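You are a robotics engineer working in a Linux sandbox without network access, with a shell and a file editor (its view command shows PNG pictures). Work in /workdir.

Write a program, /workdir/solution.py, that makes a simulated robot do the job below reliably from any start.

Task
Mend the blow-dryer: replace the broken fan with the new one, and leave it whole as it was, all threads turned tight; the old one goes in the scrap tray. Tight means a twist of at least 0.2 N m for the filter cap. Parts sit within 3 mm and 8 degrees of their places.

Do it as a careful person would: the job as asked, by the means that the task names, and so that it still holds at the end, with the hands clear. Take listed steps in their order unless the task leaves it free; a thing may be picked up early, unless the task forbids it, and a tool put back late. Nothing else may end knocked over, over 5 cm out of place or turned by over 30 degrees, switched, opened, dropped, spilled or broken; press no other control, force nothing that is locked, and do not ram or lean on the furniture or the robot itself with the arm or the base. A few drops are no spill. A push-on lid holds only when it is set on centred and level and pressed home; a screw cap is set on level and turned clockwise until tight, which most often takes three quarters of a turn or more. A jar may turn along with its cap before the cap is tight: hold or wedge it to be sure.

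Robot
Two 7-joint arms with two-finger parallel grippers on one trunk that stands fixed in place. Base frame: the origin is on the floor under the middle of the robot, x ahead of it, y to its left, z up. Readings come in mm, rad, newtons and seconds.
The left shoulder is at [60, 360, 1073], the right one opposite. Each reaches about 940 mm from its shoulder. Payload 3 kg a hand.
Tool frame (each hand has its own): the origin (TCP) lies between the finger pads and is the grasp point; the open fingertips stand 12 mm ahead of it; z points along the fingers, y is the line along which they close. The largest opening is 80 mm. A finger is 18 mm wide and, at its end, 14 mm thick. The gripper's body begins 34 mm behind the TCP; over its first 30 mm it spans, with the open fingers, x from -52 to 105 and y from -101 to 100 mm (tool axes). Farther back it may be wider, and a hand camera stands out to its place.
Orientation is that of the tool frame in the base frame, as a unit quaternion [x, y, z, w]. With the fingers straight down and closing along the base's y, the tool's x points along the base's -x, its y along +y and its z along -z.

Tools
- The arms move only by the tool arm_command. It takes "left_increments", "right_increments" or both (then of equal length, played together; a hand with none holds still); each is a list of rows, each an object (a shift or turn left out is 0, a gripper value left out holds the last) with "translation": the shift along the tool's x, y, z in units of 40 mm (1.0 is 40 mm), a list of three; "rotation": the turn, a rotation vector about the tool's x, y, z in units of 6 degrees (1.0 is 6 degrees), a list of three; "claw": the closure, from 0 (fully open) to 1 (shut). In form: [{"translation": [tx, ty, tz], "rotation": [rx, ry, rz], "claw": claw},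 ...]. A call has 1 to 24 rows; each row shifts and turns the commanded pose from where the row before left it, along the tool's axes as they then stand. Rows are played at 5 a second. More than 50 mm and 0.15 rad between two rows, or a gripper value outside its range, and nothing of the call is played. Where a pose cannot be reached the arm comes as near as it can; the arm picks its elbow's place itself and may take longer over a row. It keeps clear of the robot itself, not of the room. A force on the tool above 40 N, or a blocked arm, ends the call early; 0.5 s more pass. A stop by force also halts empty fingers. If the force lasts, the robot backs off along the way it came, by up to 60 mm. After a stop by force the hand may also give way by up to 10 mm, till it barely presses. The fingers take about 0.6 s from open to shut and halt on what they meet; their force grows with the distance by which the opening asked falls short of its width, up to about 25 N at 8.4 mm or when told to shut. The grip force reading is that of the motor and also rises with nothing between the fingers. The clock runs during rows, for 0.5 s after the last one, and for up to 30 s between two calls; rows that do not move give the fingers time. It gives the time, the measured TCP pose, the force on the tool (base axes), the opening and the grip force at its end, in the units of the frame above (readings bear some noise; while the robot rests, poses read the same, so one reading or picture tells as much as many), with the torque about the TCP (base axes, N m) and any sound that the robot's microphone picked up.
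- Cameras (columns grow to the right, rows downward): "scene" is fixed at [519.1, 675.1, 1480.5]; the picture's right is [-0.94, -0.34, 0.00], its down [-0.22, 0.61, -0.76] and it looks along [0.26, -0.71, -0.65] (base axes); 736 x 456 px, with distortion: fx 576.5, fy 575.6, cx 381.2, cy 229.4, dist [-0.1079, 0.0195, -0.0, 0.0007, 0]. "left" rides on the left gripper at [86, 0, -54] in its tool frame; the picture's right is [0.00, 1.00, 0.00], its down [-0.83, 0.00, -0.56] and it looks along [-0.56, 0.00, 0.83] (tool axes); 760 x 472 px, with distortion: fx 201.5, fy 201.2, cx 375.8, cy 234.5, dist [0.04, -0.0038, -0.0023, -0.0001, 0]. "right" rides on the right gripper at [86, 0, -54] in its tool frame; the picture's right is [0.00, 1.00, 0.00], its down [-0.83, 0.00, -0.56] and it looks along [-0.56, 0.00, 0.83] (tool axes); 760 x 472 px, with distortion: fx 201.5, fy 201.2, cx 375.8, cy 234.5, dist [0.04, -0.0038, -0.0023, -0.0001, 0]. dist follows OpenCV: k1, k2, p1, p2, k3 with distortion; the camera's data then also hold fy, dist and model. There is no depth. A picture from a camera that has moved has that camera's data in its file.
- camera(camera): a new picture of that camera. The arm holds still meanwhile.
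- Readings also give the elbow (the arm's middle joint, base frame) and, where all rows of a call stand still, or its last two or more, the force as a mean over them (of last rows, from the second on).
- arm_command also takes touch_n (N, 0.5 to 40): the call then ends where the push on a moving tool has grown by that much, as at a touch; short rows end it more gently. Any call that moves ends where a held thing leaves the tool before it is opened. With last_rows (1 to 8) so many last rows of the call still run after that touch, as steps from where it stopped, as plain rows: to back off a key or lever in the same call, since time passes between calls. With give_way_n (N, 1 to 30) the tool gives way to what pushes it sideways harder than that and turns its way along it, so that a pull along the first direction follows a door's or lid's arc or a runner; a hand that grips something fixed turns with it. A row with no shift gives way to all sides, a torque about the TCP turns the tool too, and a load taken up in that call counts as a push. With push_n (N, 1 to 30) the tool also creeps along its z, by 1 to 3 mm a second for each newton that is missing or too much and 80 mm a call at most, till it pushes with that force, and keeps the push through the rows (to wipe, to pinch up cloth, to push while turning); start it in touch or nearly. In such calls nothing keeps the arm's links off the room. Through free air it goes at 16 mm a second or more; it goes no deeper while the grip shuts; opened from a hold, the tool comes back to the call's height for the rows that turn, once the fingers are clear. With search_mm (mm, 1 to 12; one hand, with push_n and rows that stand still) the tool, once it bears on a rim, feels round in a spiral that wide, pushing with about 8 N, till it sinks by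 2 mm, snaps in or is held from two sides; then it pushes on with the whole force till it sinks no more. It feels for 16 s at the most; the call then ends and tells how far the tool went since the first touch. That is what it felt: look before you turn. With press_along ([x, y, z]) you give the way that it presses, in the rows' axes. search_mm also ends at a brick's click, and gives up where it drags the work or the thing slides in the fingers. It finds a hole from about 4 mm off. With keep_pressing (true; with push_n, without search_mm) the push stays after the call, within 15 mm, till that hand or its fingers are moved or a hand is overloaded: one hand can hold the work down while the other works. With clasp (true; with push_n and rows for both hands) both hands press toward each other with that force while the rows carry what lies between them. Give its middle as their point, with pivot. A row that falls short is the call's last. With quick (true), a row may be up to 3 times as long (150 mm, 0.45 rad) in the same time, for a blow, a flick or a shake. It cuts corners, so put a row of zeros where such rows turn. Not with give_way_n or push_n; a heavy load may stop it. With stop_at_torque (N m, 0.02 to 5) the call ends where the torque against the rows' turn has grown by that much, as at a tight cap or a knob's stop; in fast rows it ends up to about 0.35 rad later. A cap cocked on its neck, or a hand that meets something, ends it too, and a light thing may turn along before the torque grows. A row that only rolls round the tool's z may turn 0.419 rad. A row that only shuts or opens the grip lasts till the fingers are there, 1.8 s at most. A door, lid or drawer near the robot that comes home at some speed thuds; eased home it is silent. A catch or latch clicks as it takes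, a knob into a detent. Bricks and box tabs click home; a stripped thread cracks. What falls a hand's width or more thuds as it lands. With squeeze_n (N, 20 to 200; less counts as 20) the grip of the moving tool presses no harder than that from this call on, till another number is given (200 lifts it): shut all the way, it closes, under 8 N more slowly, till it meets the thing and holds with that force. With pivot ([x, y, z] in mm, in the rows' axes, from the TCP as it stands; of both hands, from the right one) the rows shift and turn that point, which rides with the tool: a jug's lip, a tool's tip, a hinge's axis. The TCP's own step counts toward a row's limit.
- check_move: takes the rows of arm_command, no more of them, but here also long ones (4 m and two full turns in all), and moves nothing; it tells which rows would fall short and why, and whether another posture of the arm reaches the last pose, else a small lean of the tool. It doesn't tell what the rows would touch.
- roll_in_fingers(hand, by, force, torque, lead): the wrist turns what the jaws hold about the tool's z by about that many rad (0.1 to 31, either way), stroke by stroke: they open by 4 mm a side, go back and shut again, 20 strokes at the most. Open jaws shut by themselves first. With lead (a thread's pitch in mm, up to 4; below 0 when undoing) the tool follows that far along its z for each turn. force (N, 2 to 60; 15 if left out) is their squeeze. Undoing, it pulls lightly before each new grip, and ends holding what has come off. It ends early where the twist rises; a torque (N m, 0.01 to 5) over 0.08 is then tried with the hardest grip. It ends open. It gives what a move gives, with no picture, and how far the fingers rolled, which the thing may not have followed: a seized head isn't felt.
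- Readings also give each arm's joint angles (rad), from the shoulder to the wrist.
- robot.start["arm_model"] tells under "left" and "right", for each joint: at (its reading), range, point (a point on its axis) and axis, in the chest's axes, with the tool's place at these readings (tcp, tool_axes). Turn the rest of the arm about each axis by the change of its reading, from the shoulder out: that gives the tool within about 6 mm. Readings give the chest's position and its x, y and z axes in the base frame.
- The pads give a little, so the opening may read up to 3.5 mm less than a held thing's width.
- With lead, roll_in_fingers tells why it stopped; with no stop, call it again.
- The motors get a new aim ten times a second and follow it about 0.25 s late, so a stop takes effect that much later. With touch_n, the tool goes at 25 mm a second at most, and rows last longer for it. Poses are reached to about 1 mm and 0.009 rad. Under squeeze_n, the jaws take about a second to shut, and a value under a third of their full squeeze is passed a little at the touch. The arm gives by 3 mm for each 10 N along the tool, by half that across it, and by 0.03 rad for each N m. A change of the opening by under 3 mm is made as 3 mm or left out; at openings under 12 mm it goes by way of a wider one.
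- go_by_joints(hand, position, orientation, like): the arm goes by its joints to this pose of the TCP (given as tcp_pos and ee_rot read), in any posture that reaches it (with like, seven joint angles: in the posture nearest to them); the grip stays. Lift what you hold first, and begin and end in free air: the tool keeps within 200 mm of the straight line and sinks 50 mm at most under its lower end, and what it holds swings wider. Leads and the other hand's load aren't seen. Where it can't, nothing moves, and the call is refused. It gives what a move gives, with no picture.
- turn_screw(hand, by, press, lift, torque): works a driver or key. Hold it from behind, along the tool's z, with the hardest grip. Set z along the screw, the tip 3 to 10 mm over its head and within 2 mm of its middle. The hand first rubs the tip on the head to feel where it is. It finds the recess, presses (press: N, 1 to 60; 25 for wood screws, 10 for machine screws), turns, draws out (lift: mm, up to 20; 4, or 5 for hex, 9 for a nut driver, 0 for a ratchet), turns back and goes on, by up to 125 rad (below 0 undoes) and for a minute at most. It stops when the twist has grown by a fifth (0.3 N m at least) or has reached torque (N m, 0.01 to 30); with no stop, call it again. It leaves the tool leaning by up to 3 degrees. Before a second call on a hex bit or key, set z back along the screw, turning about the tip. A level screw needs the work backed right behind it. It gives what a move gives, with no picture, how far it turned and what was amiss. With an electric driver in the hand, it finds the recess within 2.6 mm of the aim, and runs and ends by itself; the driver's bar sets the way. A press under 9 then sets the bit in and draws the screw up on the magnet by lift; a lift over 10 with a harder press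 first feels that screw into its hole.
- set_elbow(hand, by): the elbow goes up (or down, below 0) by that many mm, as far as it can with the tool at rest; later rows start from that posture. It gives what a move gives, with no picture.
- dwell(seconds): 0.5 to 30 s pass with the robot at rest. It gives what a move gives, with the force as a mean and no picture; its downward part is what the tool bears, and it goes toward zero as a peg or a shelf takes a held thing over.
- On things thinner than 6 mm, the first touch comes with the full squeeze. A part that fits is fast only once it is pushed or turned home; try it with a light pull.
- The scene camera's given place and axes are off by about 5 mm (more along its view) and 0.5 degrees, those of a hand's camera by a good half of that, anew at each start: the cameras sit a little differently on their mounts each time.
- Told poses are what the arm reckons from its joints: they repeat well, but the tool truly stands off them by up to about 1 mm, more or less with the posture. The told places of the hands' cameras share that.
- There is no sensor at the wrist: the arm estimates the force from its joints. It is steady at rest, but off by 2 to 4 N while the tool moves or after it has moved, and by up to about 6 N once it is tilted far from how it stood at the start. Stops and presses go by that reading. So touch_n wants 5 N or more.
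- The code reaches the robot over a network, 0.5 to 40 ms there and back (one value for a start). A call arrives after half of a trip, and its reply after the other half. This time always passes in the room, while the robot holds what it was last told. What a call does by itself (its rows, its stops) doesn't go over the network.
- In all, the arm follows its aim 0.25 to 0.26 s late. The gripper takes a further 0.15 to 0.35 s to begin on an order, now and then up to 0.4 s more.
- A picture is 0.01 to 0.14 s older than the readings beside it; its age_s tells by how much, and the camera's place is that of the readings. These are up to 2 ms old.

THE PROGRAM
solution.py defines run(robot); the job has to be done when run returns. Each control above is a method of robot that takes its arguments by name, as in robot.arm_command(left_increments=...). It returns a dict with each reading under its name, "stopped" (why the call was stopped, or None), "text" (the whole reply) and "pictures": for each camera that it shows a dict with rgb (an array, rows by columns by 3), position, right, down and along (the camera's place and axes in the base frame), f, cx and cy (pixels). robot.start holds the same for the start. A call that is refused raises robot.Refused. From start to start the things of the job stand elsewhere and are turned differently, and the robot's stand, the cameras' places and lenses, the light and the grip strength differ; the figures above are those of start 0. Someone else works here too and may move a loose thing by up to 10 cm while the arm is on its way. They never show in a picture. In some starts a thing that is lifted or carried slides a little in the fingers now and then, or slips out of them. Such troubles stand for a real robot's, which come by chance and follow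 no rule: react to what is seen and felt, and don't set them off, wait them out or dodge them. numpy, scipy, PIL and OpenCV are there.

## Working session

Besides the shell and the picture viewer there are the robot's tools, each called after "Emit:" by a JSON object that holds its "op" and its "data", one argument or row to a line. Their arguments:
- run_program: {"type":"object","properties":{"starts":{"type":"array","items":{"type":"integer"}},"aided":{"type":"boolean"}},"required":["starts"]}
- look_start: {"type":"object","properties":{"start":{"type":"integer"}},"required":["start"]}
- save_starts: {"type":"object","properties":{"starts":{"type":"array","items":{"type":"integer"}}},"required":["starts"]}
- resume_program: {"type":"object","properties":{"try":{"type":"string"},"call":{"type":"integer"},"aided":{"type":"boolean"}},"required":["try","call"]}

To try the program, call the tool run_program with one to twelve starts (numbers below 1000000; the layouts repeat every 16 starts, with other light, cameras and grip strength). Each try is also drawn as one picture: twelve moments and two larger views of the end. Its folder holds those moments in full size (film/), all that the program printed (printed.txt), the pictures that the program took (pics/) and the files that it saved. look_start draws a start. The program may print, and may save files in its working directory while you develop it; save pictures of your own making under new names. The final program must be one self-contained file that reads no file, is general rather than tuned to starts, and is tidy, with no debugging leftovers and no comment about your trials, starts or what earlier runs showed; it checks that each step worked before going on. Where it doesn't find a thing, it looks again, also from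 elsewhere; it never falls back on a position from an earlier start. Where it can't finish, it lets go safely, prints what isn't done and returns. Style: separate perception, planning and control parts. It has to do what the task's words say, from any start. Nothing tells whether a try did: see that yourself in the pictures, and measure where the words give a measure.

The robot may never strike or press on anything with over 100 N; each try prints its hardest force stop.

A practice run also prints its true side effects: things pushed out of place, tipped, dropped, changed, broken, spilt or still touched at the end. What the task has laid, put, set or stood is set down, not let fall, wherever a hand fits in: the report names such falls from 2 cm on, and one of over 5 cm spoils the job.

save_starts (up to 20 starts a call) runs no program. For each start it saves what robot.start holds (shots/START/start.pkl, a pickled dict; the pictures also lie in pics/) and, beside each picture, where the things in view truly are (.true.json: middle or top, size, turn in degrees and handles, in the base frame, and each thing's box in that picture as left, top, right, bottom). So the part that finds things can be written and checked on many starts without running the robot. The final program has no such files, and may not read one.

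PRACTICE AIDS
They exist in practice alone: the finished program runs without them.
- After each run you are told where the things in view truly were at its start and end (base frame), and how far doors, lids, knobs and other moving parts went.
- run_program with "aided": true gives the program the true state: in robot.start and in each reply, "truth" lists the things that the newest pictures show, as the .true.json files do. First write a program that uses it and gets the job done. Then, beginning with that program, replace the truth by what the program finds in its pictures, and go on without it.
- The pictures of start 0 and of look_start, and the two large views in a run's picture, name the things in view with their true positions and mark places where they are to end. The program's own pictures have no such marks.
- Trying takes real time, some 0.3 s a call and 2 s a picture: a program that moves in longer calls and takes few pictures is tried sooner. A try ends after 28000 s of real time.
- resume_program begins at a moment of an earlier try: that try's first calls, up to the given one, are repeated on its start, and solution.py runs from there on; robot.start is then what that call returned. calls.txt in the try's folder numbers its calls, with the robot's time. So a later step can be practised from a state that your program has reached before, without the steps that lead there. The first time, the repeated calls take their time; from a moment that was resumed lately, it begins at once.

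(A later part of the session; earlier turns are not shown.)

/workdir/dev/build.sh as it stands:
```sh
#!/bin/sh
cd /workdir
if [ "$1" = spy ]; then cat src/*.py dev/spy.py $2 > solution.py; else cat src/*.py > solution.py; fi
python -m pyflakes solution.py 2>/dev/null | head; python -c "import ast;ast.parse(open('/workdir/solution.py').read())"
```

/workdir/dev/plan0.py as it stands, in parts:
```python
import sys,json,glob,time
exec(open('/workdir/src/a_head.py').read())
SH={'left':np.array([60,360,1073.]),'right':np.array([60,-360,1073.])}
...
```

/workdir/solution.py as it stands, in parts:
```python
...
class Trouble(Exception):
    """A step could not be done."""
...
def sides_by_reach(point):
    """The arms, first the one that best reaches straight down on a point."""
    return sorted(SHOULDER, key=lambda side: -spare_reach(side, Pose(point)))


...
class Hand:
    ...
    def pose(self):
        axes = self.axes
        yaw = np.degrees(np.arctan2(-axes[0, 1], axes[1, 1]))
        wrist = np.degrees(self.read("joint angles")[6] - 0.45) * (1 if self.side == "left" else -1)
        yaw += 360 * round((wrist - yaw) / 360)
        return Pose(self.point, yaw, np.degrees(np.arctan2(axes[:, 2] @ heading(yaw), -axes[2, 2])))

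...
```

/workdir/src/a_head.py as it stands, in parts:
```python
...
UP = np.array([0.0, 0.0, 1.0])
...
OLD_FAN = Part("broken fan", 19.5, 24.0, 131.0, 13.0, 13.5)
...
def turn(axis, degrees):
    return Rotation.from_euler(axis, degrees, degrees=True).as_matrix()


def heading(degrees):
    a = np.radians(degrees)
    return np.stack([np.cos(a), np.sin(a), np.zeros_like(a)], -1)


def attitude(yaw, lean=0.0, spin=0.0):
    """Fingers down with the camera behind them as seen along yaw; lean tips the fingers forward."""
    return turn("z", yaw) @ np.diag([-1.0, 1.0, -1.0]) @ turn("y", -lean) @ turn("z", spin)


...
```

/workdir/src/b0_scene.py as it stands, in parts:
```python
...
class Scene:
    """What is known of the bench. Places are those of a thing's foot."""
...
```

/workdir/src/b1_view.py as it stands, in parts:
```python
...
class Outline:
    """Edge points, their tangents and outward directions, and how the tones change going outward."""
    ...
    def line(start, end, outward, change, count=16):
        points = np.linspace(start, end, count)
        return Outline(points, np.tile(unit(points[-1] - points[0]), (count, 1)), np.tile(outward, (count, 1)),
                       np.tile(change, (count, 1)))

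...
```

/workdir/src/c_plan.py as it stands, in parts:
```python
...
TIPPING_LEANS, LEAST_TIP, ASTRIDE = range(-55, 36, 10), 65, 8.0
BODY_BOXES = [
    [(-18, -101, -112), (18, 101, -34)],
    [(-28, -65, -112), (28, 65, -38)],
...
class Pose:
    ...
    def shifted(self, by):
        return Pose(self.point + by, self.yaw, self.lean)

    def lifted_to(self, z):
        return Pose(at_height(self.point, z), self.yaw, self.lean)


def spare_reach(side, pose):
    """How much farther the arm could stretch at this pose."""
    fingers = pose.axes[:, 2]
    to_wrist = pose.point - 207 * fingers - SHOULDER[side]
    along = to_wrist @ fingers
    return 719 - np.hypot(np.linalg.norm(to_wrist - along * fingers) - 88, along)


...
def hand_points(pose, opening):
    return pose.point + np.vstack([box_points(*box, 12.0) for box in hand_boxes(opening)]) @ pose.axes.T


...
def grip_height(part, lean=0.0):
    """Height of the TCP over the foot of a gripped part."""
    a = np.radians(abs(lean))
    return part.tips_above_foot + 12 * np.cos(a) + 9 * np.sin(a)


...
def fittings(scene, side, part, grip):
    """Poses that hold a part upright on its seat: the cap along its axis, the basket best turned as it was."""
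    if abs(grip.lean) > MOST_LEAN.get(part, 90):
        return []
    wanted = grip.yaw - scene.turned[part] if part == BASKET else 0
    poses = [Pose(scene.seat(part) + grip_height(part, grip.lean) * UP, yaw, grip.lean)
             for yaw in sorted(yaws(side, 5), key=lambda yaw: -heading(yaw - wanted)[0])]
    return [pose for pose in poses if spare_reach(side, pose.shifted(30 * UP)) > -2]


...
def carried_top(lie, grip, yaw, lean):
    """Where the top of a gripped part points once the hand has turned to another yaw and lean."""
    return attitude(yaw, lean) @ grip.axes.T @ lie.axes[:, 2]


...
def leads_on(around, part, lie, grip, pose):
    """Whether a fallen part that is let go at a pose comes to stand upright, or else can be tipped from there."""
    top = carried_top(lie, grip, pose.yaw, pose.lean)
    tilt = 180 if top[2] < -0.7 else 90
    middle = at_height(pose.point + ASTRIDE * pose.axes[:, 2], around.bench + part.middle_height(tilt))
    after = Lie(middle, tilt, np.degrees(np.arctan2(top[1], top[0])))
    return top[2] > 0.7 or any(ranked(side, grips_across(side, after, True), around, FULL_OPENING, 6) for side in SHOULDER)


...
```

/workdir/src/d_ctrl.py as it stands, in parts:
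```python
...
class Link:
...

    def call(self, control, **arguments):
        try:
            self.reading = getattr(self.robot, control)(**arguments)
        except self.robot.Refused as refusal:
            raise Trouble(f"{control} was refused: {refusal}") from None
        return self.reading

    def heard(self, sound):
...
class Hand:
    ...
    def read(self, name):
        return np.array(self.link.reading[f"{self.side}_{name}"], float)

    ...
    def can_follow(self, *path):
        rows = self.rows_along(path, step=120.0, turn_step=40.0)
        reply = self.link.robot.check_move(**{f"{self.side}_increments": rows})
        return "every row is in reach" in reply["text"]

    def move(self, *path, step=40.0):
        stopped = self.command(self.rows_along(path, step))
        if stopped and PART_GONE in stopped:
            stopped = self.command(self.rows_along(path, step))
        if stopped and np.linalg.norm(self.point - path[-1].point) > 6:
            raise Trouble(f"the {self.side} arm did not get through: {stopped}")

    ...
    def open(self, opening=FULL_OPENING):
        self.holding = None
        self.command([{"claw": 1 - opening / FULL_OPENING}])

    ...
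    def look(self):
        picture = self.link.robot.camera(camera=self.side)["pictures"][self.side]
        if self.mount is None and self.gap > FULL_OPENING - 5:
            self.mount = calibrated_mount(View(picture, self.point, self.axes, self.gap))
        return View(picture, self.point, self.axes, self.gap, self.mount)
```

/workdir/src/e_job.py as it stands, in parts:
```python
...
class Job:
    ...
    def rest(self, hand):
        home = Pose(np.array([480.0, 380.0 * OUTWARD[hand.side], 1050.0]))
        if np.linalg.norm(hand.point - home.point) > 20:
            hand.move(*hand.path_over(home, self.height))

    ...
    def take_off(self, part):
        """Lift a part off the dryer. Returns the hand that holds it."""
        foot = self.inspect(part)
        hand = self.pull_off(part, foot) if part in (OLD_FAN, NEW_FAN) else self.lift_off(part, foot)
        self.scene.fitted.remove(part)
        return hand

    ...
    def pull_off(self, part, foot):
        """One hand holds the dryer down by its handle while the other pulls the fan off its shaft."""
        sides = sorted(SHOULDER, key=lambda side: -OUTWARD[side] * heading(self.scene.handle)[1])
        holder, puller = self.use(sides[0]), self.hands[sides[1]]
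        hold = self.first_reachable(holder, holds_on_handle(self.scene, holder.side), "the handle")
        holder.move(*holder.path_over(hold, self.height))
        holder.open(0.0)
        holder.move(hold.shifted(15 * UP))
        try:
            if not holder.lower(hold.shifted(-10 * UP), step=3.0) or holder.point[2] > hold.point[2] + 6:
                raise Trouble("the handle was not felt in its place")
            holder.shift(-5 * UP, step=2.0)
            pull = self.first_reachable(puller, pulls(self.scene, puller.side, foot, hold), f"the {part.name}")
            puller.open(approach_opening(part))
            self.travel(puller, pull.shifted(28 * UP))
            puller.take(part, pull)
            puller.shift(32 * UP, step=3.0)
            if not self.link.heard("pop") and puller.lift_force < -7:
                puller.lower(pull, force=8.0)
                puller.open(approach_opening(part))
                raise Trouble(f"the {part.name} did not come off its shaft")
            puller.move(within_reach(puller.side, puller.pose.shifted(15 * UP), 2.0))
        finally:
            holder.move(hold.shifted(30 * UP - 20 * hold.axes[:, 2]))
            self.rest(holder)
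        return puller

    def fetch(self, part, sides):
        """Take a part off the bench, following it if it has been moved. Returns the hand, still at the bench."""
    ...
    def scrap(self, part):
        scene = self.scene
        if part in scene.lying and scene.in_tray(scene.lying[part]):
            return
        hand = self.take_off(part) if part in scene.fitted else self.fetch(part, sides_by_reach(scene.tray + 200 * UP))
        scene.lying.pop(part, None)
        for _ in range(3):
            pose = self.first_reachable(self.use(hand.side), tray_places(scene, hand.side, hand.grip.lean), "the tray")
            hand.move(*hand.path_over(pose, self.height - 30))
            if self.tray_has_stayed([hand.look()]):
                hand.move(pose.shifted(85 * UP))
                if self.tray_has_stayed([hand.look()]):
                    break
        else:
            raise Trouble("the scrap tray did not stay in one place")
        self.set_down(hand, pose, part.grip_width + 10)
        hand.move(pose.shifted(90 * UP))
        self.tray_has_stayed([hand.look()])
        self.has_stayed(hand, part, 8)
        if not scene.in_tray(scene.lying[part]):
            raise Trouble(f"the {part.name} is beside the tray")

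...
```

Emit:
{"op": "run_program", "data": {
  "starts": [12,13,14,16],
  "aided": true
}}

```text
start 12: the program ran to its end; ended at 729 s after 509 calls; force stops 0; side effects: none; picture: runs/033_start12/film.png
truly, at the start (base frame, mm): new fan middle [631.0, 63.0, 752.0], turned -57.0 degrees; filter cap middle [778.0, 62.0, 884.0], turned -25.0 degrees; scrap tray top [808.0, -68.0, 744.0], turned -90.0 degrees; little pot middle [663.0, -206.0, 753.0], turned -90.0 degrees; little pot middle [663.0, -286.0, 753.0], turned -90.0 degrees; square lotion bottle middle [758.0, -233.0, 779.0], turned -82.0 degrees; little funnel middle [753.0, -166.0, 762.0], turned -90.0 degrees; square spray bottle middle [838.0, -233.0, 779.0], turned -82.0 degrees; square shampoo bottle middle [838.0, -166.0, 779.0], turned -82.0 degrees; cord inlet middle [646.0, 305.0, 750.0], turned -90.0 degrees; blow-dryer body middle [800.0, 108.0, 813.0], turned -25.0 degrees; kit caddy middle [788.0, -371.0, 754.0], turned -90.0 degrees; pot lid middle [663.0, -456.0, 746.0], turned -90.0 degrees; capacitor middle [638.0, 385.0, 750.0], turned -90.0 degrees; scrap tray middle [808.0, -68.0, 753.0], turned -90.0 degrees; top shell middle [780.0, 348.0, 763.0], turned -90.0 degrees
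truly, at the end (base frame, mm): lint basket middle [778.0, 62.0, 883.0], turned -21.0 degrees; filter cap middle [778.0, 62.0, 884.0], turned 54.0 degrees; broken fan middle [808.0, -69.0, 756.0], turned -114.0 degrees; scrap tray top [811.0, -68.0, 744.0], turned -90.0 degrees; capacitor middle [638.0, 385.0, 750.0], turned -90.0 degrees; cord inlet middle [646.0, 305.0, 750.0], turned -90.0 degrees; pot lid middle [663.0, -456.0, 746.0], turned -90.0 degrees; little pot middle [663.0, -286.0, 753.0], turned -90.0 degrees; cold shot button middle [716.0, 456.0, 750.0], turned -90.0 degrees; little pot middle [663.0, -206.0, 753.0], turned -90.0 degrees; square lotion bottle middle [758.0, -233.0, 779.0], turned -82.0 degrees; kit caddy middle [788.0, -371.0, 754.0], turned -90.0 degrees; bottle cap middle [758.0, -506.0, 748.0], turned -90.0 degrees; bottom shell middle [740.0, 543.0, 771.0], turned -90.0 degrees; top shell middle [780.0, 348.0, 763.0], turned -90.0 degrees; little funnel middle [753.0, -166.0, 762.0], turned -90.0 degrees
Trying again, because the filter cap slipped out of the fingers.
Trying again, because the lint basket slipped out of the fingers.
Trying again, because the lint basket slipped out of the fingers.
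Trying again, because the new fan slipped out of the fingers.
Trying again, because the lint basket slipped out of the fingers.
Trying again, because the lint basket slipped out of the fingers.
Trying again, because the lint basket is not where it was.
Trying again, because the filter cap slipped out of the fingers.
The blow-dryer is mended.

start 13: the program ran to its end; ended at 508 s after 350 calls; force stops 2, the hardest at 40 N; side effects: none; picture: runs/033_start13/film.png
truly, at the start (base frame, mm): new fan middle [708.0, 249.0, 752.0], turned -74.0 degrees; filter cap middle [778.0, 112.0, 884.0], turned -25.0 degrees; scrap tray top [808.0, -18.0, 744.0], turned -90.0 degrees; little pot middle [663.0, -156.0, 753.0], turned -90.0 degrees; little funnel middle [753.0, -116.0, 762.0], turned -90.0 degrees; little pot middle [663.0, -236.0, 753.0], turned -90.0 degrees; square lotion bottle middle [758.0, -183.0, 779.0], turned -82.0 degrees; square shampoo bottle middle [838.0, -116.0, 779.0], turned -82.0 degrees; square spray bottle middle [838.0, -183.0, 779.0], turned -82.0 degrees; scrap tray middle [808.0, -18.0, 753.0], turned -90.0 degrees; blow-dryer body middle [800.0, 158.0, 813.0], turned -25.0 degrees; kit caddy middle [788.0, -321.0, 754.0], turned -90.0 degrees; cord inlet middle [646.0, 355.0, 750.0], turned -90.0 degrees; pot lid middle [663.0, -406.0, 746.0], turned -90.0 degrees; capacitor middle [638.0, 435.0, 750.0], turned -90.0 degrees
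truly, at the end (base frame, mm): lint basket middle [668.0, 150.0, 759.0], turned -64.0 degrees; new fan middle [764.0, 105.0, 886.0], turned -68.0 degrees; filter cap middle [678.0, 42.0, 766.0], turned 64.0 degrees; broken fan middle [795.0, -33.0, 756.0], turned -65.0 degrees; scrap tray top [809.0, -18.0, 744.0], turned -90.0 degrees; capacitor middle [638.0, 435.0, 750.0], turned -90.0 degrees; cord inlet middle [646.0, 355.0, 750.0], turned -90.0 degrees; pot lid middle [663.0, -406.0, 746.0], turned -90.0 degrees; switch block middle [646.0, 506.0, 750.0], turned -90.0 degrees; little pot middle [663.0, -236.0, 753.0], turned -90.0 degrees; cold shot button middle [716.0, 506.0, 750.0], turned -90.0 degrees; bottle cap middle [758.0, -456.0, 748.0], turned -90.0 degrees; little pot middle [663.0, -156.0, 753.0], turned -90.0 degrees; kit caddy middle [788.0, -321.0, 754.0], turned -90.0 degrees; top shell middle [780.0, 398.0, 763.0], turned -90.0 degrees; square lotion bottle middle [758.0, -183.0, 779.0], turned -82.0 degrees
Trying again, because the filter cap slipped out of the fingers.
Trying again, because the lint basket slipped out of the fingers.
Trying again, because the lint basket slipped out of the fingers.
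Trying again, because the new fan slipped out of the fingers.
Trying again, because the right hand has no clear way to the new fan.
Trying again, because the right hand has no clear way to the new fan.
Trying again, because the right hand has no clear way to the new fan.
Trying again, because the right hand has no clear way to the new fan.
Trying again, because the left arm did not get through: stopped in row 3 (right hand): the force on the tool passed its limit at 40 N (the readings are from after the stop) (hand on the other arm); the commanded pose is now the measured one.
Trying again, because the right arm did not get through: stopped in row 2 (left hand): the force on the tool passed its limit at 40 N (the readings are from after the stop); the commanded pose is now the measured one.
Could not press the new fan on, because the right hand has no clear way to the new fan.
Not done: press the new fan on; put the lint basket back; screw the filter cap tight.

start 14: the program ran to its end; ended at 759 s after 530 calls; force stops 0; side effects: none; picture: runs/033_start14/film.png
truly, at the start (base frame, mm): new fan middle [689.0, 123.0, 752.0], turned -81.0 degrees; filter cap middle [778.0, 12.0, 884.0], turned -25.0 degrees; scrap tray top [808.0, -118.0, 744.0], turned -90.0 degrees; cord inlet middle [646.0, 255.0, 750.0], turned -90.0 degrees; capacitor middle [638.0, 335.0, 750.0], turned -90.0 degrees; switch block middle [646.0, 407.0, 750.0], turned -90.0 degrees; little pot middle [663.0, -256.0, 753.0], turned -90.0 degrees; cold shot button middle [716.0, 407.0, 750.0], turned -90.0 degrees; little pot middle [663.0, -336.0, 753.0], turned -90.0 degrees; little funnel middle [753.0, -216.0, 762.0], turned -90.0 degrees; top shell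 middle [780.0, 298.0, 763.0], turned -90.0 degrees; square lotion bottle middle [758.0, -283.0, 779.0], turned -82.0 degrees; blow-dryer body middle [800.0, 58.0, 813.0], turned -25.0 degrees
truly, at the end (base frame, mm): lint basket middle [778.0, 12.0, 883.0], turned 71.0 degrees; filter cap middle [778.0, 12.0, 884.0], turned 55.0 degrees; broken fan middle [799.0, -116.0, 756.0], turned -105.0 degrees; scrap tray top [808.0, -118.0, 744.0], turned -90.0 degrees; capacitor middle [638.0, 335.0, 750.0], turned -90.0 degrees; switch block middle [646.0, 407.0, 750.0], turned -90.0 degrees; little pot middle [663.0, -336.0, 753.0], turned -90.0 degrees; cord inlet middle [646.0, 255.0, 750.0], turned -90.0 degrees; little pot middle [663.0, -256.0, 753.0], turned -90.0 degrees; pot lid middle [663.0, -506.0, 746.0], turned -90.0 degrees; cold shot button middle [716.0, 407.0, 750.0], turned -90.0 degrees; square lotion bottle middle [758.0, -283.0, 779.0], turned -82.0 degrees; bottom shell middle [740.0, 493.0, 771.0], turned -90.0 degrees; little funnel middle [753.0, -216.0, 762.0], turned -90.0 degrees; kit caddy middle [788.0, -421.0, 754.0], turned -90.0 degrees; top shell middle [780.0, 298.0, 763.0], turned -90.0 degrees
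Trying again, because the filter cap slipped out of the fingers.
Trying again, because the lint basket slipped out of the fingers.
Trying again, because the lint basket slipped out of the fingers.
Trying again, because the new fan slipped out of the fingers.
Trying again, because the lint basket slipped out of the fingers.
Trying again, because the lint basket has to be gripped anew.
Trying again, because the lint basket slipped out of the fingers.
Trying again, because the filter cap slipped out of the fingers.
The blow-dryer is mended.

start 16: the program ran to its end; ended at 541 s after 402 calls; force stops 1, the hardest at 46 N; side effects: none; picture: runs/033_start16/film.png
truly, at the start (base frame, mm): new fan middle [661.0, 149.0, 752.0], turned -91.0 degrees; filter cap middle [778.0, 112.0, 884.0], turned -25.0 degrees; scrap tray top [808.0, -18.0, 744.0], turned -90.0 degrees; little pot middle [663.0, -236.0, 753.0], turned -90.0 degrees; little pot middle [663.0, -156.0, 753.0], turned -90.0 degrees; square lotion bottle middle [758.0, -183.0, 779.0], turned -82.0 degrees; little funnel middle [753.0, -116.0, 762.0], turned -90.0 degrees; pot lid middle [663.0, -406.0, 746.0], turned -90.0 degrees
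truly, at the end (base frame, mm): lint basket middle [709.0, 232.0, 759.0], turned -27.0 degrees; new fan middle [611.0, -4.0, 753.0], turned -143.0 degrees; filter cap middle [680.0, 41.0, 766.0], turned 65.0 degrees; broken fan middle [796.0, -34.0, 756.0], turned -75.0 degrees; scrap tray top [809.0, -18.0, 744.0], turned -90.0 degrees; capacitor middle [638.0, 435.0, 750.0], turned -90.0 degrees; cord inlet middle [646.0, 355.0, 750.0], turned -90.0 degrees; pot lid middle [663.0, -406.0, 746.0], turned -90.0 degrees; switch block middle [646.0, 506.0, 750.0], turned -90.0 degrees; little pot middle [663.0, -236.0, 753.0], turned -90.0 degrees; cold shot button middle [716.0, 506.0, 750.0], turned -90.0 degrees; bottle cap middle [758.0, -456.0, 748.0], turned -90.0 degrees; little pot middle [663.0, -156.0, 753.0], turned -90.0 degrees; kit caddy middle [788.0, -321.0, 754.0], turned -90.0 degrees; top shell middle [780.0, 398.0, 763.0], turned -90.0 degrees; square lotion bottle middle [758.0, -183.0, 779.0], turned -82.0 degrees
Trying again, because the filter cap slipped out of the fingers.
Trying again, because the lint basket slipped out of the fingers.
Trying again, because the lint basket slipped out of the fingers.
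Trying again, because the new fan slipped out of the fingers.
Trying again, because the right hand has no clear way to the new fan.
Trying again, because the new fan did not stay in one place.
Trying again, because the fingers met something on the way to the new fan.
Trying again, because the fingers did not get hold of the new fan.
Could not press the new fan on, because the new fan was not found on the bench.
Not done: press the new fan on; put the lint basket back; screw the filter cap tight.
```

```bash
cd /workdir
for s in 12 13 14 16; do echo == $s; grep -E "THROW|LANDED" runs/033_start$s/log.txt | cut -c1-120 | paste - - ; done; awk '$1>=195' runs/033_start13/log.txt | cut -c1-210 | head -60
```

```text
== 12
40 THROW filter cap True [ 0.7 -0.4 38.9]	41 LANDED [1.  1.2 5.9] 0
86 THROW lint basket True [-0.7  3.1 58.3]	87 LANDED [ 1.   1.2 -0.4] 0
109 THROW lint basket True [ 0.1  1.  48.7]	110 LANDED [-0.   1.2 -0.4] 0
201 THROW new fan False [ 1.7  0.4 45.5]	202 LANDED [1.  2.2 0.9] 0
291 THROW lint basket False [-0.7 -0.6 61.1]	292 LANDED [-0.   1.2 -0.4] 0
338 THROW lint basket False [ 0.4 -0.8 60.8]	339 LANDED [-0.   2.2 -0.4] 0
444 THROW filter cap False [-0.6  1.1 75.5]	445 LANDED [-0.   2.2  5.9] 0
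== 13
42 THROW filter cap True [ 0.3  2.2 47.4]	43 LANDED [0.3 1.5 5.8] 0
85 THROW lint basket True [-0.9  1.8 58.4]	86 LANDED [-0.7  1.5 -0.5] 0
107 THROW lint basket True [-0.7  2.3 57.9]	108 LANDED [-0.7  1.5 -0.5] 0
202 THROW new fan False [ 0.5 -1.6 44.5]	203 LANDED [-14.7  -3.5   3.8] 57
== 14
38 THROW filter cap True [-0.4  1.9 39. ]	39 LANDED [1.2 1.5 6.4] 0
82 THROW lint basket True [-0.2  0.9 57.6]	83 LANDED [0.2 0.5 0.1] 0
104 THROW lint basket True [ 0.   0.6 39.1]	105 LANDED [-0.8  0.5  0.1] 0
192 THROW new fan False [-0.2 -1.1 45.5]	193 LANDED [0.2 0.5 1.4] 0
286 THROW lint basket False [-0.5  0.1 60.6]	287 LANDED [0.2 1.5 0.1] 0
388 THROW lint basket False [ 0.   1.4 60.3]	389 LANDED [0.2 0.5 0.1] 0
465 THROW filter cap False [-1.  -0.7 75. ]	466 LANDED [0.2 1.5 6.4] 0
== 16
38 THROW filter cap True [ 0.   0.3 38.6]	39 LANDED [0.5 0.8 5.3] 0
83 THROW lint basket True [-0.3 -0.2 48.4]	84 LANDED [ 0.5 -1.2 -0.9] 0
109 THROW lint basket True [ 0.9 -0.1 48.6]	110 LANDED [ 0.5 -0.2 -0.9] 0
198 THROW new fan False [-0.1 -1.1 45.6]	199 LANDED [-14.5  -5.2   3.3] 56
202    inhand puton-insert-new [ 2.1 -0.9 14.2] tilt 0 gap 12.7
202 find_held new fan [ 1.6  0.1 25.8] ref [-0.1  0.  25.8] q 0.34 0.0s
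202 THROW new fan False [ 0.5 -1.6 44.5]
203 LANDED [-14.7  -3.5   3.8] 57
205 TROUBLE the new fan slipped out of the fingers
213 find_seated new fan None TRUTH [763. 108. 863.] tilt 57 q 0.24 0.2s
219 find_seated new fan None TRUTH [763. 108. 863.] tilt 57 q 0.15 0.2s
225 find_seated new fan [775.2 112.4 877. ] err [12.2  4.4 14. ] tilt 57 q 0.22 0.2s
231 find_seated new fan None TRUTH [763. 108. 863.] tilt 57 q 0.23 0.2s
237 find_seated new fan None TRUTH [763. 108. 863.] tilt 57 q 0.15 0.2s
243 find_seated new fan [771.1 110.3 881.9] err [ 8.1  2.3 18.9] tilt 57 q 0.20 0.2s
244 first_reachable left the handle -> Pose(point=array([801.4, 163. , 860.1]), yaw=-80, lean=45)
248    | setaside-takeoff-pulloff-new ['stopped in row 8 (left hand): touch, as far along as the tool got'] left [801.7 162.8 861.2] F[-0.9  2.4  0.6]
251 TROUBLE the right hand has no clear way to the new fan
259 find_seated new fan [770.7 111.2 880.8] err [ 5.7  6.2 20.8] tilt 58 q 0.27 0.2s
260 first_reachable left the handle -> Pose(point=array([801.4, 163. , 860.1]), yaw=-80, lean=45)
264    | setaside-takeoff-pulloff-new ['stopped in row 7 (left hand): touch, as far along as the tool got'] left [801.5 162.9 860.9] F[-1.1  1.8  1.6]
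267 TROUBLE the right hand has no clear way to the new fan
275 find_seated new fan [771.  111.4 881. ] err [ 6.   6.4 21. ] tilt 58 q 0.26 0.2s
276 first_reachable left the handle -> Pose(point=array([801.4, 163. , 860.1]), yaw=-80, lean=45)
280    | setaside-takeoff-pulloff-new ['stopped in row 8 (left hand): touch, as far along as the tool got'] left [802.1 163.4 860.7] F[-2.   1.4  0.5]
283 TROUBLE the right hand has no clear way to the new fan
291 find_seated new fan [773.6 109.8 878.9] err [ 8.6  4.8 18.9] tilt 58 q 0.27 0.2s
292 first_reachable left the handle -> Pose(point=array([801.4, 163. , 860.1]), yaw=-80, lean=45)
296    | setaside-takeoff-pulloff-new ['stopped in row 8 (left hand): touch, as far along as the tool got'] left [801.9 163.4 860.8] F[-1.2  1.8  1.3]
299 TROUBLE the right hand has no clear way to the new fan
307 find_seated new fan [773.5 109.5 878.7] err [ 8.5  4.5 18.7] tilt 58 q 0.27 0.2s
308 first_reachable left the handle -> Pose(point=array([801.4, 163. , 860.1]), yaw=-80, lean=45)
312    | setaside-takeoff-pulloff-new ['stopped in row 8 (left hand): touch, as far along as the tool got'] left [801.4 162.9 860.7] F[-3.3  0.6  1. ]
314 first_reachable right the new fan -> Pose(point=array([773.5, 109.5, 907. ]), yaw=30, lean=28)
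327    | takeoff-pulloff-rest-new ['stops so far: 1, the hardest at 40 N', 'stopped in row 3 (right hand): the force on the tool passed its limit at 40 N (the readings are from after the stop) (hand on the '] l
327 TROUBLE the left arm did not get through: stopped in row 3 (right hand): the force on the tool passed its limit at 40 N (the readings are from after the stop) (hand on the other arm); the commanded pose is 
328    | recover-new ['stops so far: 1, the hardest at 40 N'] left [799.4 183.3 959.3] F[0.2 3.3 1.1]
329    | recover-new ['stops so far: 2, the hardest at 40 N', 'stopped in row 2 (left hand): the force on the tool passed its limit at 40 N (the readings are from after the stop); the commanded'] right [778.7 1
329 TROUBLE the right arm did not get through: stopped in row 2 (left hand): the force on the tool passed its limit at 40 N (the readings are from after the stop); the commanded pose is now the measured one
330    | recover-new ['stops so far: 2, the hardest at 40 N'] left [798.5 184.4 967.6] F[-0.4  2.1 -0.3]
331    | recover-new ['stops so far: 2, the hardest at 40 N'] right [779.2 105.4 970.1] F[-0.9 -0.5 -0.3]
332    | lookatdryer-use-rest-new ['stops so far: 2, the hardest at 40 N'] right [ 479.7 -380.  1048.6] F[0.7 1.6 0.5]
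333    | takeoff-inspect-lookatdryer-new ['stops so far: 2, the hardest at 40 N'] left [778.1 110.5 928.3] F[0.5 1.7 1.5]
334    | takeoff-inspect-lookatdryer-new ['stops so far: 2, the hardest at 40 N'] left [777.8 110.8 928.1] F[0.7 1.5 1.1]
336    | takeoff-inspect-lookatdryer-new ['stops so far: 2, the hardest at 40 N'] left [777.6 111.4 927.2] F[-0.7 -0.1  2.2]
337    | takeoff-inspect-lookatdryer-new ['stops so far: 2, the hardest at 40 N'] left [777.7 111.5 927.2] F[-1.3 -1.   2. ]
338 find_seated new fan [770.5 110.3 880.4] err [ 6.5  5.3 20.4] tilt 57 q 0.27 0.2s
339 first_reachable left the handle -> Pose(point=array([801.4, 163. , 860.1]), yaw=-80, lean=45)
340    | setaside-takeoff-pulloff-new ['stops so far: 2, the hardest at 40 N'] left [801.4 163.5 970.5] F[0.2 3.2 1.3]
341    | setaside-takeoff-pulloff-new ['stops so far: 2, the hardest at 40 N'] left [801.4 163.3 970.5] F[0.2 2.9 1.3]
342    | setaside-takeoff-pulloff-new ['stops so far: 2, the hardest at 40 N'] left [801.6 162.6 875.3] F[-0.4  0.8 -0.2]
343    | setaside-takeoff-pulloff-new ['stops so far: 2, the hardest at 40 N', 'stopped in row 8 (left hand): touch, as far along as the tool got'] left [801.8 163.1 860.6] F[-0.2  2.1  1.4]
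344    | setaside-takeoff-pulloff-new ['stops so far: 2, the hardest at 40 N'] left [801.7 162.9 860.5] F[-2.2  1.9 10.3]
345    | setaside-takeoff-pulloff-new ['stops so far: 2, the hardest at 40 N'] left [799.  176.8 898.6] F[0.4 2.4 0.2]
346    | takeoff-pulloff-rest-new ['stops so far: 2, the hardest at 40 N'] left [ 480.5  380.8 1050.9] F[1.6 1.1 1.4]
346 END 507.6 {'new fan': ([764.0, 105.0, 886.0], 57), 'filter cap': ([678.0, 42.0, 766.0], 0), 'scrap tray': ([809.0, -18.0, 744.0], None), 'bottle cap': ([758.0, -456.0, 748.0], 0), 'lint basket': ([668.0, 15
```

```bash
cd /workdir; grep -n "THROW new" runs/033_start16/log.txt; awk '$1>=205' runs/033_start16/log.txt | cut -c1-210 | head -60
```

```text
49:198 THROW new fan False [-0.1 -1.1 45.6]
209 find_seated new fan [771.7 111.8 882.8] err [ 7.7  4.8 20.8] tilt 56 q 0.22 0.2s
215 find_seated new fan [772.9 110.9 880.5] err [ 8.9  3.9 18.5] tilt 56 q 0.20 0.2s
216 first_reachable left the handle -> Pose(point=array([801.8, 163.9, 860.5]), yaw=-80, lean=45)
220    | setaside-takeoff-pulloff-new ['stopped in row 8 (left hand): touch, as far along as the tool got'] left [801.8 163.8 860.9] F[ 0.3 -0.5 -0.4]
223 TROUBLE the right hand has no clear way to the new fan
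231 find_seated new fan [770.6 112.6 881.3] err [ 6.6  2.6 21.3] tilt 57 q 0.25 0.2s
232 first_reachable left the handle -> Pose(point=array([801.8, 163.9, 860.5]), yaw=-80, lean=45)
236    | setaside-takeoff-pulloff-new ['stopped in row 8 (left hand): touch, as far along as the tool got'] left [801.4 163.7 860.9] F[-0.4  0.1 -0.5]
238 first_reachable right the new fan -> Pose(point=array([770.6, 112.6, 909.7]), yaw=80, lean=28)
251 first_reachable right a bare spot -> Pose(point=array([638.5, -27.8, 769. ]), yaw=0, lean=28)
254    | setaside-unload-setdown-new ['stopped in row 5 (right hand): touch, as far along as the tool got'] right [638.5 -27.7 788.3] F[-0.4 -1.6  0.9]
255    | setaside-unload-setdown-new ['stopped in row 3 (right hand): touch, as far along as the tool got'] right [638.4 -27.6 788. ] F[-0.9 -1.5  1.9]
258 find_standing new fan [610.8 -11.2 740.7] err [-1.2  6.8  9.7] tilt 93 q 0.24 0.1s
260 plan_grasp new fan -> ('left', Pose(point=array([610.8, -11.2, 766.2]), yaw=0, lean=0))
262 find_standing new fan [613.4 -11.7 740.7] err [1.4 6.3 9.7] tilt 93 q 0.37 0.1s
265 find_standing new fan [589.6 -87.8 740.7] err [-22.4 -69.8   9.7] tilt 93 q 0.25 0.1s
266 plan_grasp new fan -> ('left', Pose(point=array([589.6, -87.8, 766.2]), yaw=-45, lean=0))
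268 find_standing new fan [612.5 -12.2 740.7] err [0.5 5.8 9.7] tilt 93 q 0.40 0.1s
269 plan_grasp new fan -> ('left', Pose(point=array([612.5, -12.2, 766.2]), yaw=0, lean=0))
271 find_standing new fan [612.8 -11.9 740.7] err [0.8 6.1 9.7] tilt 93 q 0.37 0.1s
274 find_standing new fan [589.8 -88.1 740.7] err [-22.2 -70.1   9.7] tilt 93 q 0.24 0.1s
275 plan_grasp new fan -> ('left', Pose(point=array([589.8, -88.1, 766.2]), yaw=10, lean=0))
277 find_standing new fan [ 597.6 -107.2  740.7] err [-14.4 -89.2   9.7] tilt 93 q 0.28 0.1s
278 plan_grasp new fan -> ('left', Pose(point=array([ 597.6, -107.2,  766.2]), yaw=0, lean=0))
280 find_standing new fan [ 598.5 -106.2  740.7] err [-13.5 -88.2   9.7] tilt 93 q 0.29 0.1s
283 find_standing new fan [ 587.5 -107.   740.7] err [-24.5 -89.    9.7] tilt 93 q 0.24 0.1s
284 plan_grasp new fan -> ('left', Pose(point=array([ 587.5, -107. ,  766.2]), yaw=15, lean=0))
286 find_standing new fan [ 597.5 -107.8  740.7] err [-14.5 -89.8   9.7] tilt 93 q 0.29 0.1s
287 plan_grasp new fan -> ('left', Pose(point=array([ 597.5, -107.8,  766.2]), yaw=0, lean=0))
289 find_standing new fan [ 598.8 -106.2  740.7] err [-13.2 -88.2   9.7] tilt 93 q 0.28 0.1s
292 find_standing new fan [ 588.1 -107.2  740.7] err [-23.9 -89.2   9.7] tilt 93 q 0.23 0.1s
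293 plan_grasp new fan -> ('left', Pose(point=array([ 588.1, -107.2,  766.2]), yaw=10, lean=0))
295 find_standing new fan [ 598.  -108.5  740.7] err [-14.  -90.5   9.7] tilt 93 q 0.29 0.1s
295 TROUBLE the new fan did not stay in one place
311 find_tray  (array([810. , -18.9, 740.7]), 1.0)  q 0.29 0.4s
311 find_standing new fan [611.4 -11.7 740.7] err [-0.6  6.3  9.7] tilt 93 q 0.24 0.9s
312 plan_grasp new fan -> ('left', Pose(point=array([611.4, -11.7, 766.2]), yaw=0, lean=0))
314 find_standing new fan [612.8 -11.6 740.7] err [0.8 6.4 9.7] tilt 93 q 0.36 0.1s
317 find_standing new fan [612.  -11.8 740.7] err [-0.   6.2  9.7] tilt 93 q 0.26 0.1s
324    | puton-fetch-new ['stops so far: 1, the hardest at 46 N', 'stopped in row 2 (left hand): the force on the tool passed its limit at 46 N (the readings are from after the stop); the commanded'] left [614.
324 TROUBLE the fingers met something on the way to the new fan
325    | recover-new ['stops so far: 1, the hardest at 46 N'] left [614.1 -12.9 971.1] F[-0.7 -0.2 -2.5]
326    | recover-new ['stops so far: 1, the hardest at 46 N'] right [ 479.2 -379.6 1049.8] F[-0.8 -0.2  2.7]
327    | tour-use-rest-new ['stops so far: 1, the hardest at 46 N'] left [ 479.5  379.7 1051.2] F[ 1.  -0.3  1.4]
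328    | recover-search-tour-new ['stops so far: 1, the hardest at 46 N'] right [668.   52.2 989.1] F[-1.7  0.   1.5]
330    | recover-search-tour-new ['stops so far: 1, the hardest at 46 N'] right [668.6 -78.1 990.3] F[-1.  -1.   1.8]
332    | recover-search-tour-new ['stops so far: 1, the hardest at 46 N'] right [763.8 -71.7 990.8] F[-0.9 -1.   0.7]
334    | tour-use-rest-new ['stops so far: 1, the hardest at 46 N'] right [ 480.3 -380.3 1049.9] F[-0.8  0.4  1.8]
335    | recover-search-tour-new ['stops so far: 1, the hardest at 46 N'] left [668.5 172.4 990. ] F[-1.3 -1.2 -0.7]
337    | recover-search-tour-new ['stops so far: 1, the hardest at 46 N'] left [668.5 302.8 990.9] F[ 1.2 -0.7 -1.8]
339    | recover-search-tour-new ['stops so far: 1, the hardest at 46 N'] left [763.4 296.9 990.7] F[-1.  -0.7 -0.6]
340 find_tray  (array([810.1, -18.7, 740.7]), 1.0)  q 0.29 0.4s
340 find_standing new fan [605.3 -11.4 740.7] err [0.3 5.6 9.7] tilt 93 q 0.26 0.9s
341 plan_grasp new fan -> ('left', Pose(point=array([605.3, -11.4, 766.2]), yaw=0, lean=0))
342    | puton-fetch-new ['stops so far: 1, the hardest at 46 N'] left [606.1 -12.  971.4] F[-0.7  0.   0.1]
343 find_standing new fan [605.3 -11.5 740.7] err [0.3 5.5 9.7] tilt 93 q 0.37 0.1s
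344    | puton-fetch-new ['stops so far: 1, the hardest at 46 N'] left [606.  -12.2 971.3] F[-0.8 -0.3 -0.7]
345    | puton-fetch-new ['stops so far: 1, the hardest at 46 N'] left [604.6 -10.4 811.4] F[-0.2 -0.7 -0.2]
346 find_standing new fan [604.  -11.5 740.7] err [-1.   5.5  9.7] tilt 93 q 0.26 0.1s
347    | puton-fetch-new ['stops so far: 1, the hardest at 46 N'] left [604.6 -10.6 811.6] F[ 0.1 -0.9 -0.6]
```

```bash
cd /workdir/dev; grep -h "first_reachable .* the broken fan\|first_reachable .* the handle" ../runs/025_*/log.txt ../runs/029_*/log.txt | sed 's/.*first_reachable \(\w*\) the \(\w*\).*yaw=/\1 \2 /' | sort | uniq -c; cat > y7.py <<'E'
from env import *
from scipy.spatial import cKDTree
ax=np.array([778,112,740.]); sc=Scene(ax,65)
axes=attitude(-80,45); hold=Pose(ax+55*heading(65)+105*UP-axes@(9,0,12),-80,45); z=axes[:,2]
def path(*P):
    return [Pose(a.point+(b.point-a.point)*s,a.yaw+(b.yaw-a.yaw)*s,a.lean+(b.lean-a.lean)*s) for a,b in zip(P,P[1:]) for s in np.linspace(0,1,12)]
home=Pose(np.array([480,380,1050.]))
a=hold.shifted(30*UP-20*z); b=hold.shifted(20*UP-130*z)
for yaw,lean in ((60,15),(60,8),(50,15),(70,22),(40,22),(30,28),(80,28),(90,15)):
    pull=Pose(ax+(131+grip_height(OLD_FAN,lean)+47)*UP,yaw,lean); T=cKDTree(hand_points(pull,13))
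    d=lambda P:min(T.query(hand_points(p,0))[0].min() for p in P)
    print(yaw,lean,'old %.0f'%d(path(hold,a,a.lifted_to(970),home)),'new %.0f'%d(path(hold,hold.shifted(15*UP),b,home)),'at hold %.0f'%d([hold]),spare_reach('left',b))
E
python y7.py
```

```text
     20 left handle -80, lean=45)
      3 right broken 50, lean=15)
      2 right broken 50, lean=22)
     15 right broken 60, lean=15)
60 15 old 3 new 28 at hold 30 104.91111582028225
60 8 old 3 new 29 at hold 30 104.91111582028225
50 15 old 2 new 25 at hold 27 104.91111582028225
70 22 old 21 new 28 at hold 31 104.91111582028225
40 22 old 2 new 21 at hold 25 104.91111582028225
30 28 old 1 new 14 at hold 19 104.91111582028225
80 28 old 28 new 29 at hold 32 104.91111582028225
90 15 old 15 new 29 at hold 31 104.91111582028225
```

```bash
cd /workdir; python - <<'E'
p='src/e_job.py'; s=open(p).read()
s=s.replace("holder.move(hold.shifted(30 * UP - 20 * hold.axes[:, 2]))","holder.move(hold.shifted(15 * UP), hold.shifted(20 * UP - 130 * hold.axes[:, 2]))")
s=s.replace('''        hand = self.take_off(part) if part in scene.fitted else self.fetch(part, sides_by_reach(scene.tray + 200 * UP))
''','''        hand = self.take_off(part) if part in scene.fitted else self.fetch(part, sides_by_reach(scene.tray + 200 * UP))
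''')
open(p,'w').write(s)
p='src/d_ctrl.py'; s=open(p).read()
s=s.replace('''    def call(self, control, **arguments):
        try:
            self.reading = getattr(self.robot, control)(**arguments)
        except self.robot.Refused as refusal:
            raise Trouble(f"{control} was refused: {refusal}") from None
        return self.reading
''','''    def ask(self, control, **arguments):
        try:
            return getattr(self.robot, control)(**arguments)
        except self.robot.Refused as refusal:
            raise Trouble(f"{control} was refused: {refusal}") from None

    def call(self, control, **arguments):
        """Use a control that moves the robot, and keep its readings."""
        self.reading = self.ask(control, **arguments)
        return self.reading
''')
s=s.replace('self.link.robot.check_move(**{f"{self.side}_increments": rows})','self.link.ask("check_move", **{f"{self.side}_increments": rows})')
s=s.replace('self.link.robot.camera(camera=self.side)','self.link.ask("camera", camera=self.side)')
open(p,'w').write(s)
E
dev/build.sh; awk 'length>120{print FILENAME":"FNR": "length": "$0}' src/*.py; python -m pycodestyle --max-line-length=120 solution.py 2>&1 | head; python -m pyflakes solution.py; grep -n -B3 -A2 "^# ---" solution.py | grep -v "^--$" | head -60
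```

```text
src/b1_view.py:218: 126:                 pieces.append(Outline.line(radius * out + z[0] * UP, radius * out + z[1] * UP, out, change, int(20 / sparse)))
src/c_plan.py:161: 122:     for leans, trim, least_room in (((0,), 0, 6), (leaning, 0, 2), (leaning, 15, 2), (leaning, 30, 2), (leaning, 30, -2)):
src/c_plan.py:237: 123:     return top[2] > 0.7 or any(ranked(side, grips_across(side, after, True), around, FULL_OPENING, 6) for side in SHOULDER)
python3.13: No module named pycodestyle
142-        return ((self.backdrop.distance(feet) > 0.7 * part.radius)
143-                & (np.linalg.norm((feet - self.axis)[..., :2], axis=-1) > 28 + part.radius))
144-
145:# ---------------------------------------------------------------------------------------------
146-# Perception
147:# ---------------------------------------------------------------------------------------------
148-
149-@dataclass(frozen=True)
705-    scene.lying[NEW_FAN] = find_standing(views, scene, NEW_FAN, scene.axis, 330)
706-    return "the new fan" if scene.lying[NEW_FAN] is None else None
707-
708:# ---------------------------------------------------------------------------------------------
709-# Planning
710:# ---------------------------------------------------------------------------------------------
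711-
712-SHOULDER = {"left": np.array([60.0, 360.0, 1073.0]), "right": np.array([60.0, -360.0, 1073.0])}
1021-    """Where to try a part that does not go in at once: on the spot, then on two rings round it."""
1022-    return np.vstack([np.zeros(3), 1.5 * heading(np.arange(0, 360, 60)), 3.0 * heading(np.arange(0, 360, 36))])
1023-
1024:# ---------------------------------------------------------------------------------------------
1025-# Control
1026:# ---------------------------------------------------------------------------------------------
1027-
1028-PART_GONE = "left the tool"
python3.13: No module named pyflakes
```

```bash
cd /workdir; cp -r src src_ctx6; python - <<'E'
import re
def sub(p,*pairs):
    s=open(p).read()
    for a,b in pairs:
        assert a in s,(p,a); s=s.replace(a,b)
    open(p,'w').write(s)
sub('src/b1_view.py',('''                pieces.append(Outline.line(radius * out + z[0] * UP, radius * out + z[1] * UP, out, change, int(20 / sparse)))
''','''                start, end = (radius * out + height * UP for height in z)
                pieces.append(Outline.line(start, end, out, change, int(20 / sparse)))
'''))
sub('src/c_plan.py',('''    for leans, trim, least_room in (((0,), 0, 6), (leaning, 0, 2), (leaning, 15, 2), (leaning, 30, 2), (leaning, 30, -2)):
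''','''    passes = [((0,), 0, 6), (leaning, 0, 2), (leaning, 15, 2), (leaning, 30, 2), (leaning, 30, -2)]
    for leans, trim, least_room in passes:
'''),('''    top = carried_top(lie, grip, pose.yaw, pose.lean)
    tilt''','''    top = carried_top(lie, grip, pose.yaw, pose.lean)
    if top[2] > 0.7:
        return True
    tilt'''),("return top[2] > 0.7 or any(ranked","return any(ranked"),
('''the cap along its axis, the basket best turned as it was."""''','''the cap along its axis, the basket best turned as it was."""'''),
('''BODY_BOXES = [
''','''# The gripper's body, its camera and the forearm's end, as corners in the tool frame.
BODY_BOXES = [
'''))
sub('src/a_head.py',("def attitude(yaw, lean=0.0, spin=0.0):","def attitude(yaw, lean=0.0):"),(' @ turn("y", -lean) @ turn("z", spin)',' @ turn("y", -lean)'))
s=open('src/e_job.py').read().lstrip('\n')
bar='# '+'-'*93+'\n'
open('src/e_job.py','w').write(bar+'# The job\n'+bar+'\n'+s)
import glob
for p in sorted(glob.glob('src/*.py')):
    s=re.sub(r'\n{4,}','\n\n\n',open(p).read().strip('\n'))+'\n'
    open(p,'w').write(('' if p.endswith('a_head.py') else '\n\n')+s)
E
cat > dev/lint.py <<'E'
import ast,re,collections,builtins
src=open('/workdir/solution.py').read(); t=ast.parse(src)
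words=collections.Counter(re.findall(r'\w+',src))
for n in ast.walk(t):
    names=[]
    if isinstance(n,(ast.FunctionDef,ast.ClassDef)): names=[n.name]
    if isinstance(n,ast.Name) and isinstance(n.ctx,ast.Store): names=[n.id]
    if isinstance(n,ast.Attribute) and isinstance(n.ctx,ast.Store): names=[n.attr]
    if isinstance(n,ast.alias): names=[n.name]
    for x in names:
        if words[x]<2 and not x.startswith('_'): print('unused',x,n.lineno)
    if isinstance(n,ast.FunctionDef):
        used={m.id for m in ast.walk(n) if isinstance(m,ast.Name) and isinstance(m.ctx,ast.Load)}
        for a in [a.arg for a in n.args.args]+[m.id for m in ast.walk(n) if isinstance(m,ast.Name) and isinstance(m.ctx,ast.Store)]:
            if a not in used and a not in('self','_','light','blue','green'): print('unused local',n.name,a)
defined={n.id for n in ast.walk(t) if isinstance(n,ast.Name) and isinstance(n.ctx,ast.Store)}|{n.name for n in ast.walk(t) if isinstance(n,(ast.FunctionDef,ast.ClassDef,ast.ExceptHandler))}|{n.arg for n in ast.walk(t) if isinstance(n,ast.arg)}|{n.asname or n.name for n in ast.walk(t) if isinstance(n,ast.alias)}|set(dir(builtins))
print('undefined',{n.id for n in ast.walk(t) if isinstance(n,ast.Name)}-defined)
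print('long',[i+1 for i,l in enumerate(src.splitlines()) if len(l)>120],'lines',src.count('\n'))
E
dev/build.sh; python dev/lint.py; grep -n "print\|open(" solution.py | grep -v "\.open(\|def open"
```

```text
unused numpy 12
undefined set()
long [] lines 1615
1252:                print(f"Could not {words}, because {trouble}.")
1256:        print(f"Not done: {'; '.join(undone)}." if undone else "The blow-dryer is mended.")
1263:                    print(f"Trying again, because {trouble}.")
1291:                print(f"The {hand.side} hand could not be cleared, because {trouble}.")
```

```bash
cd /workdir
cp solution.py dev/clean_v1.py
```

```text
(no output)
```

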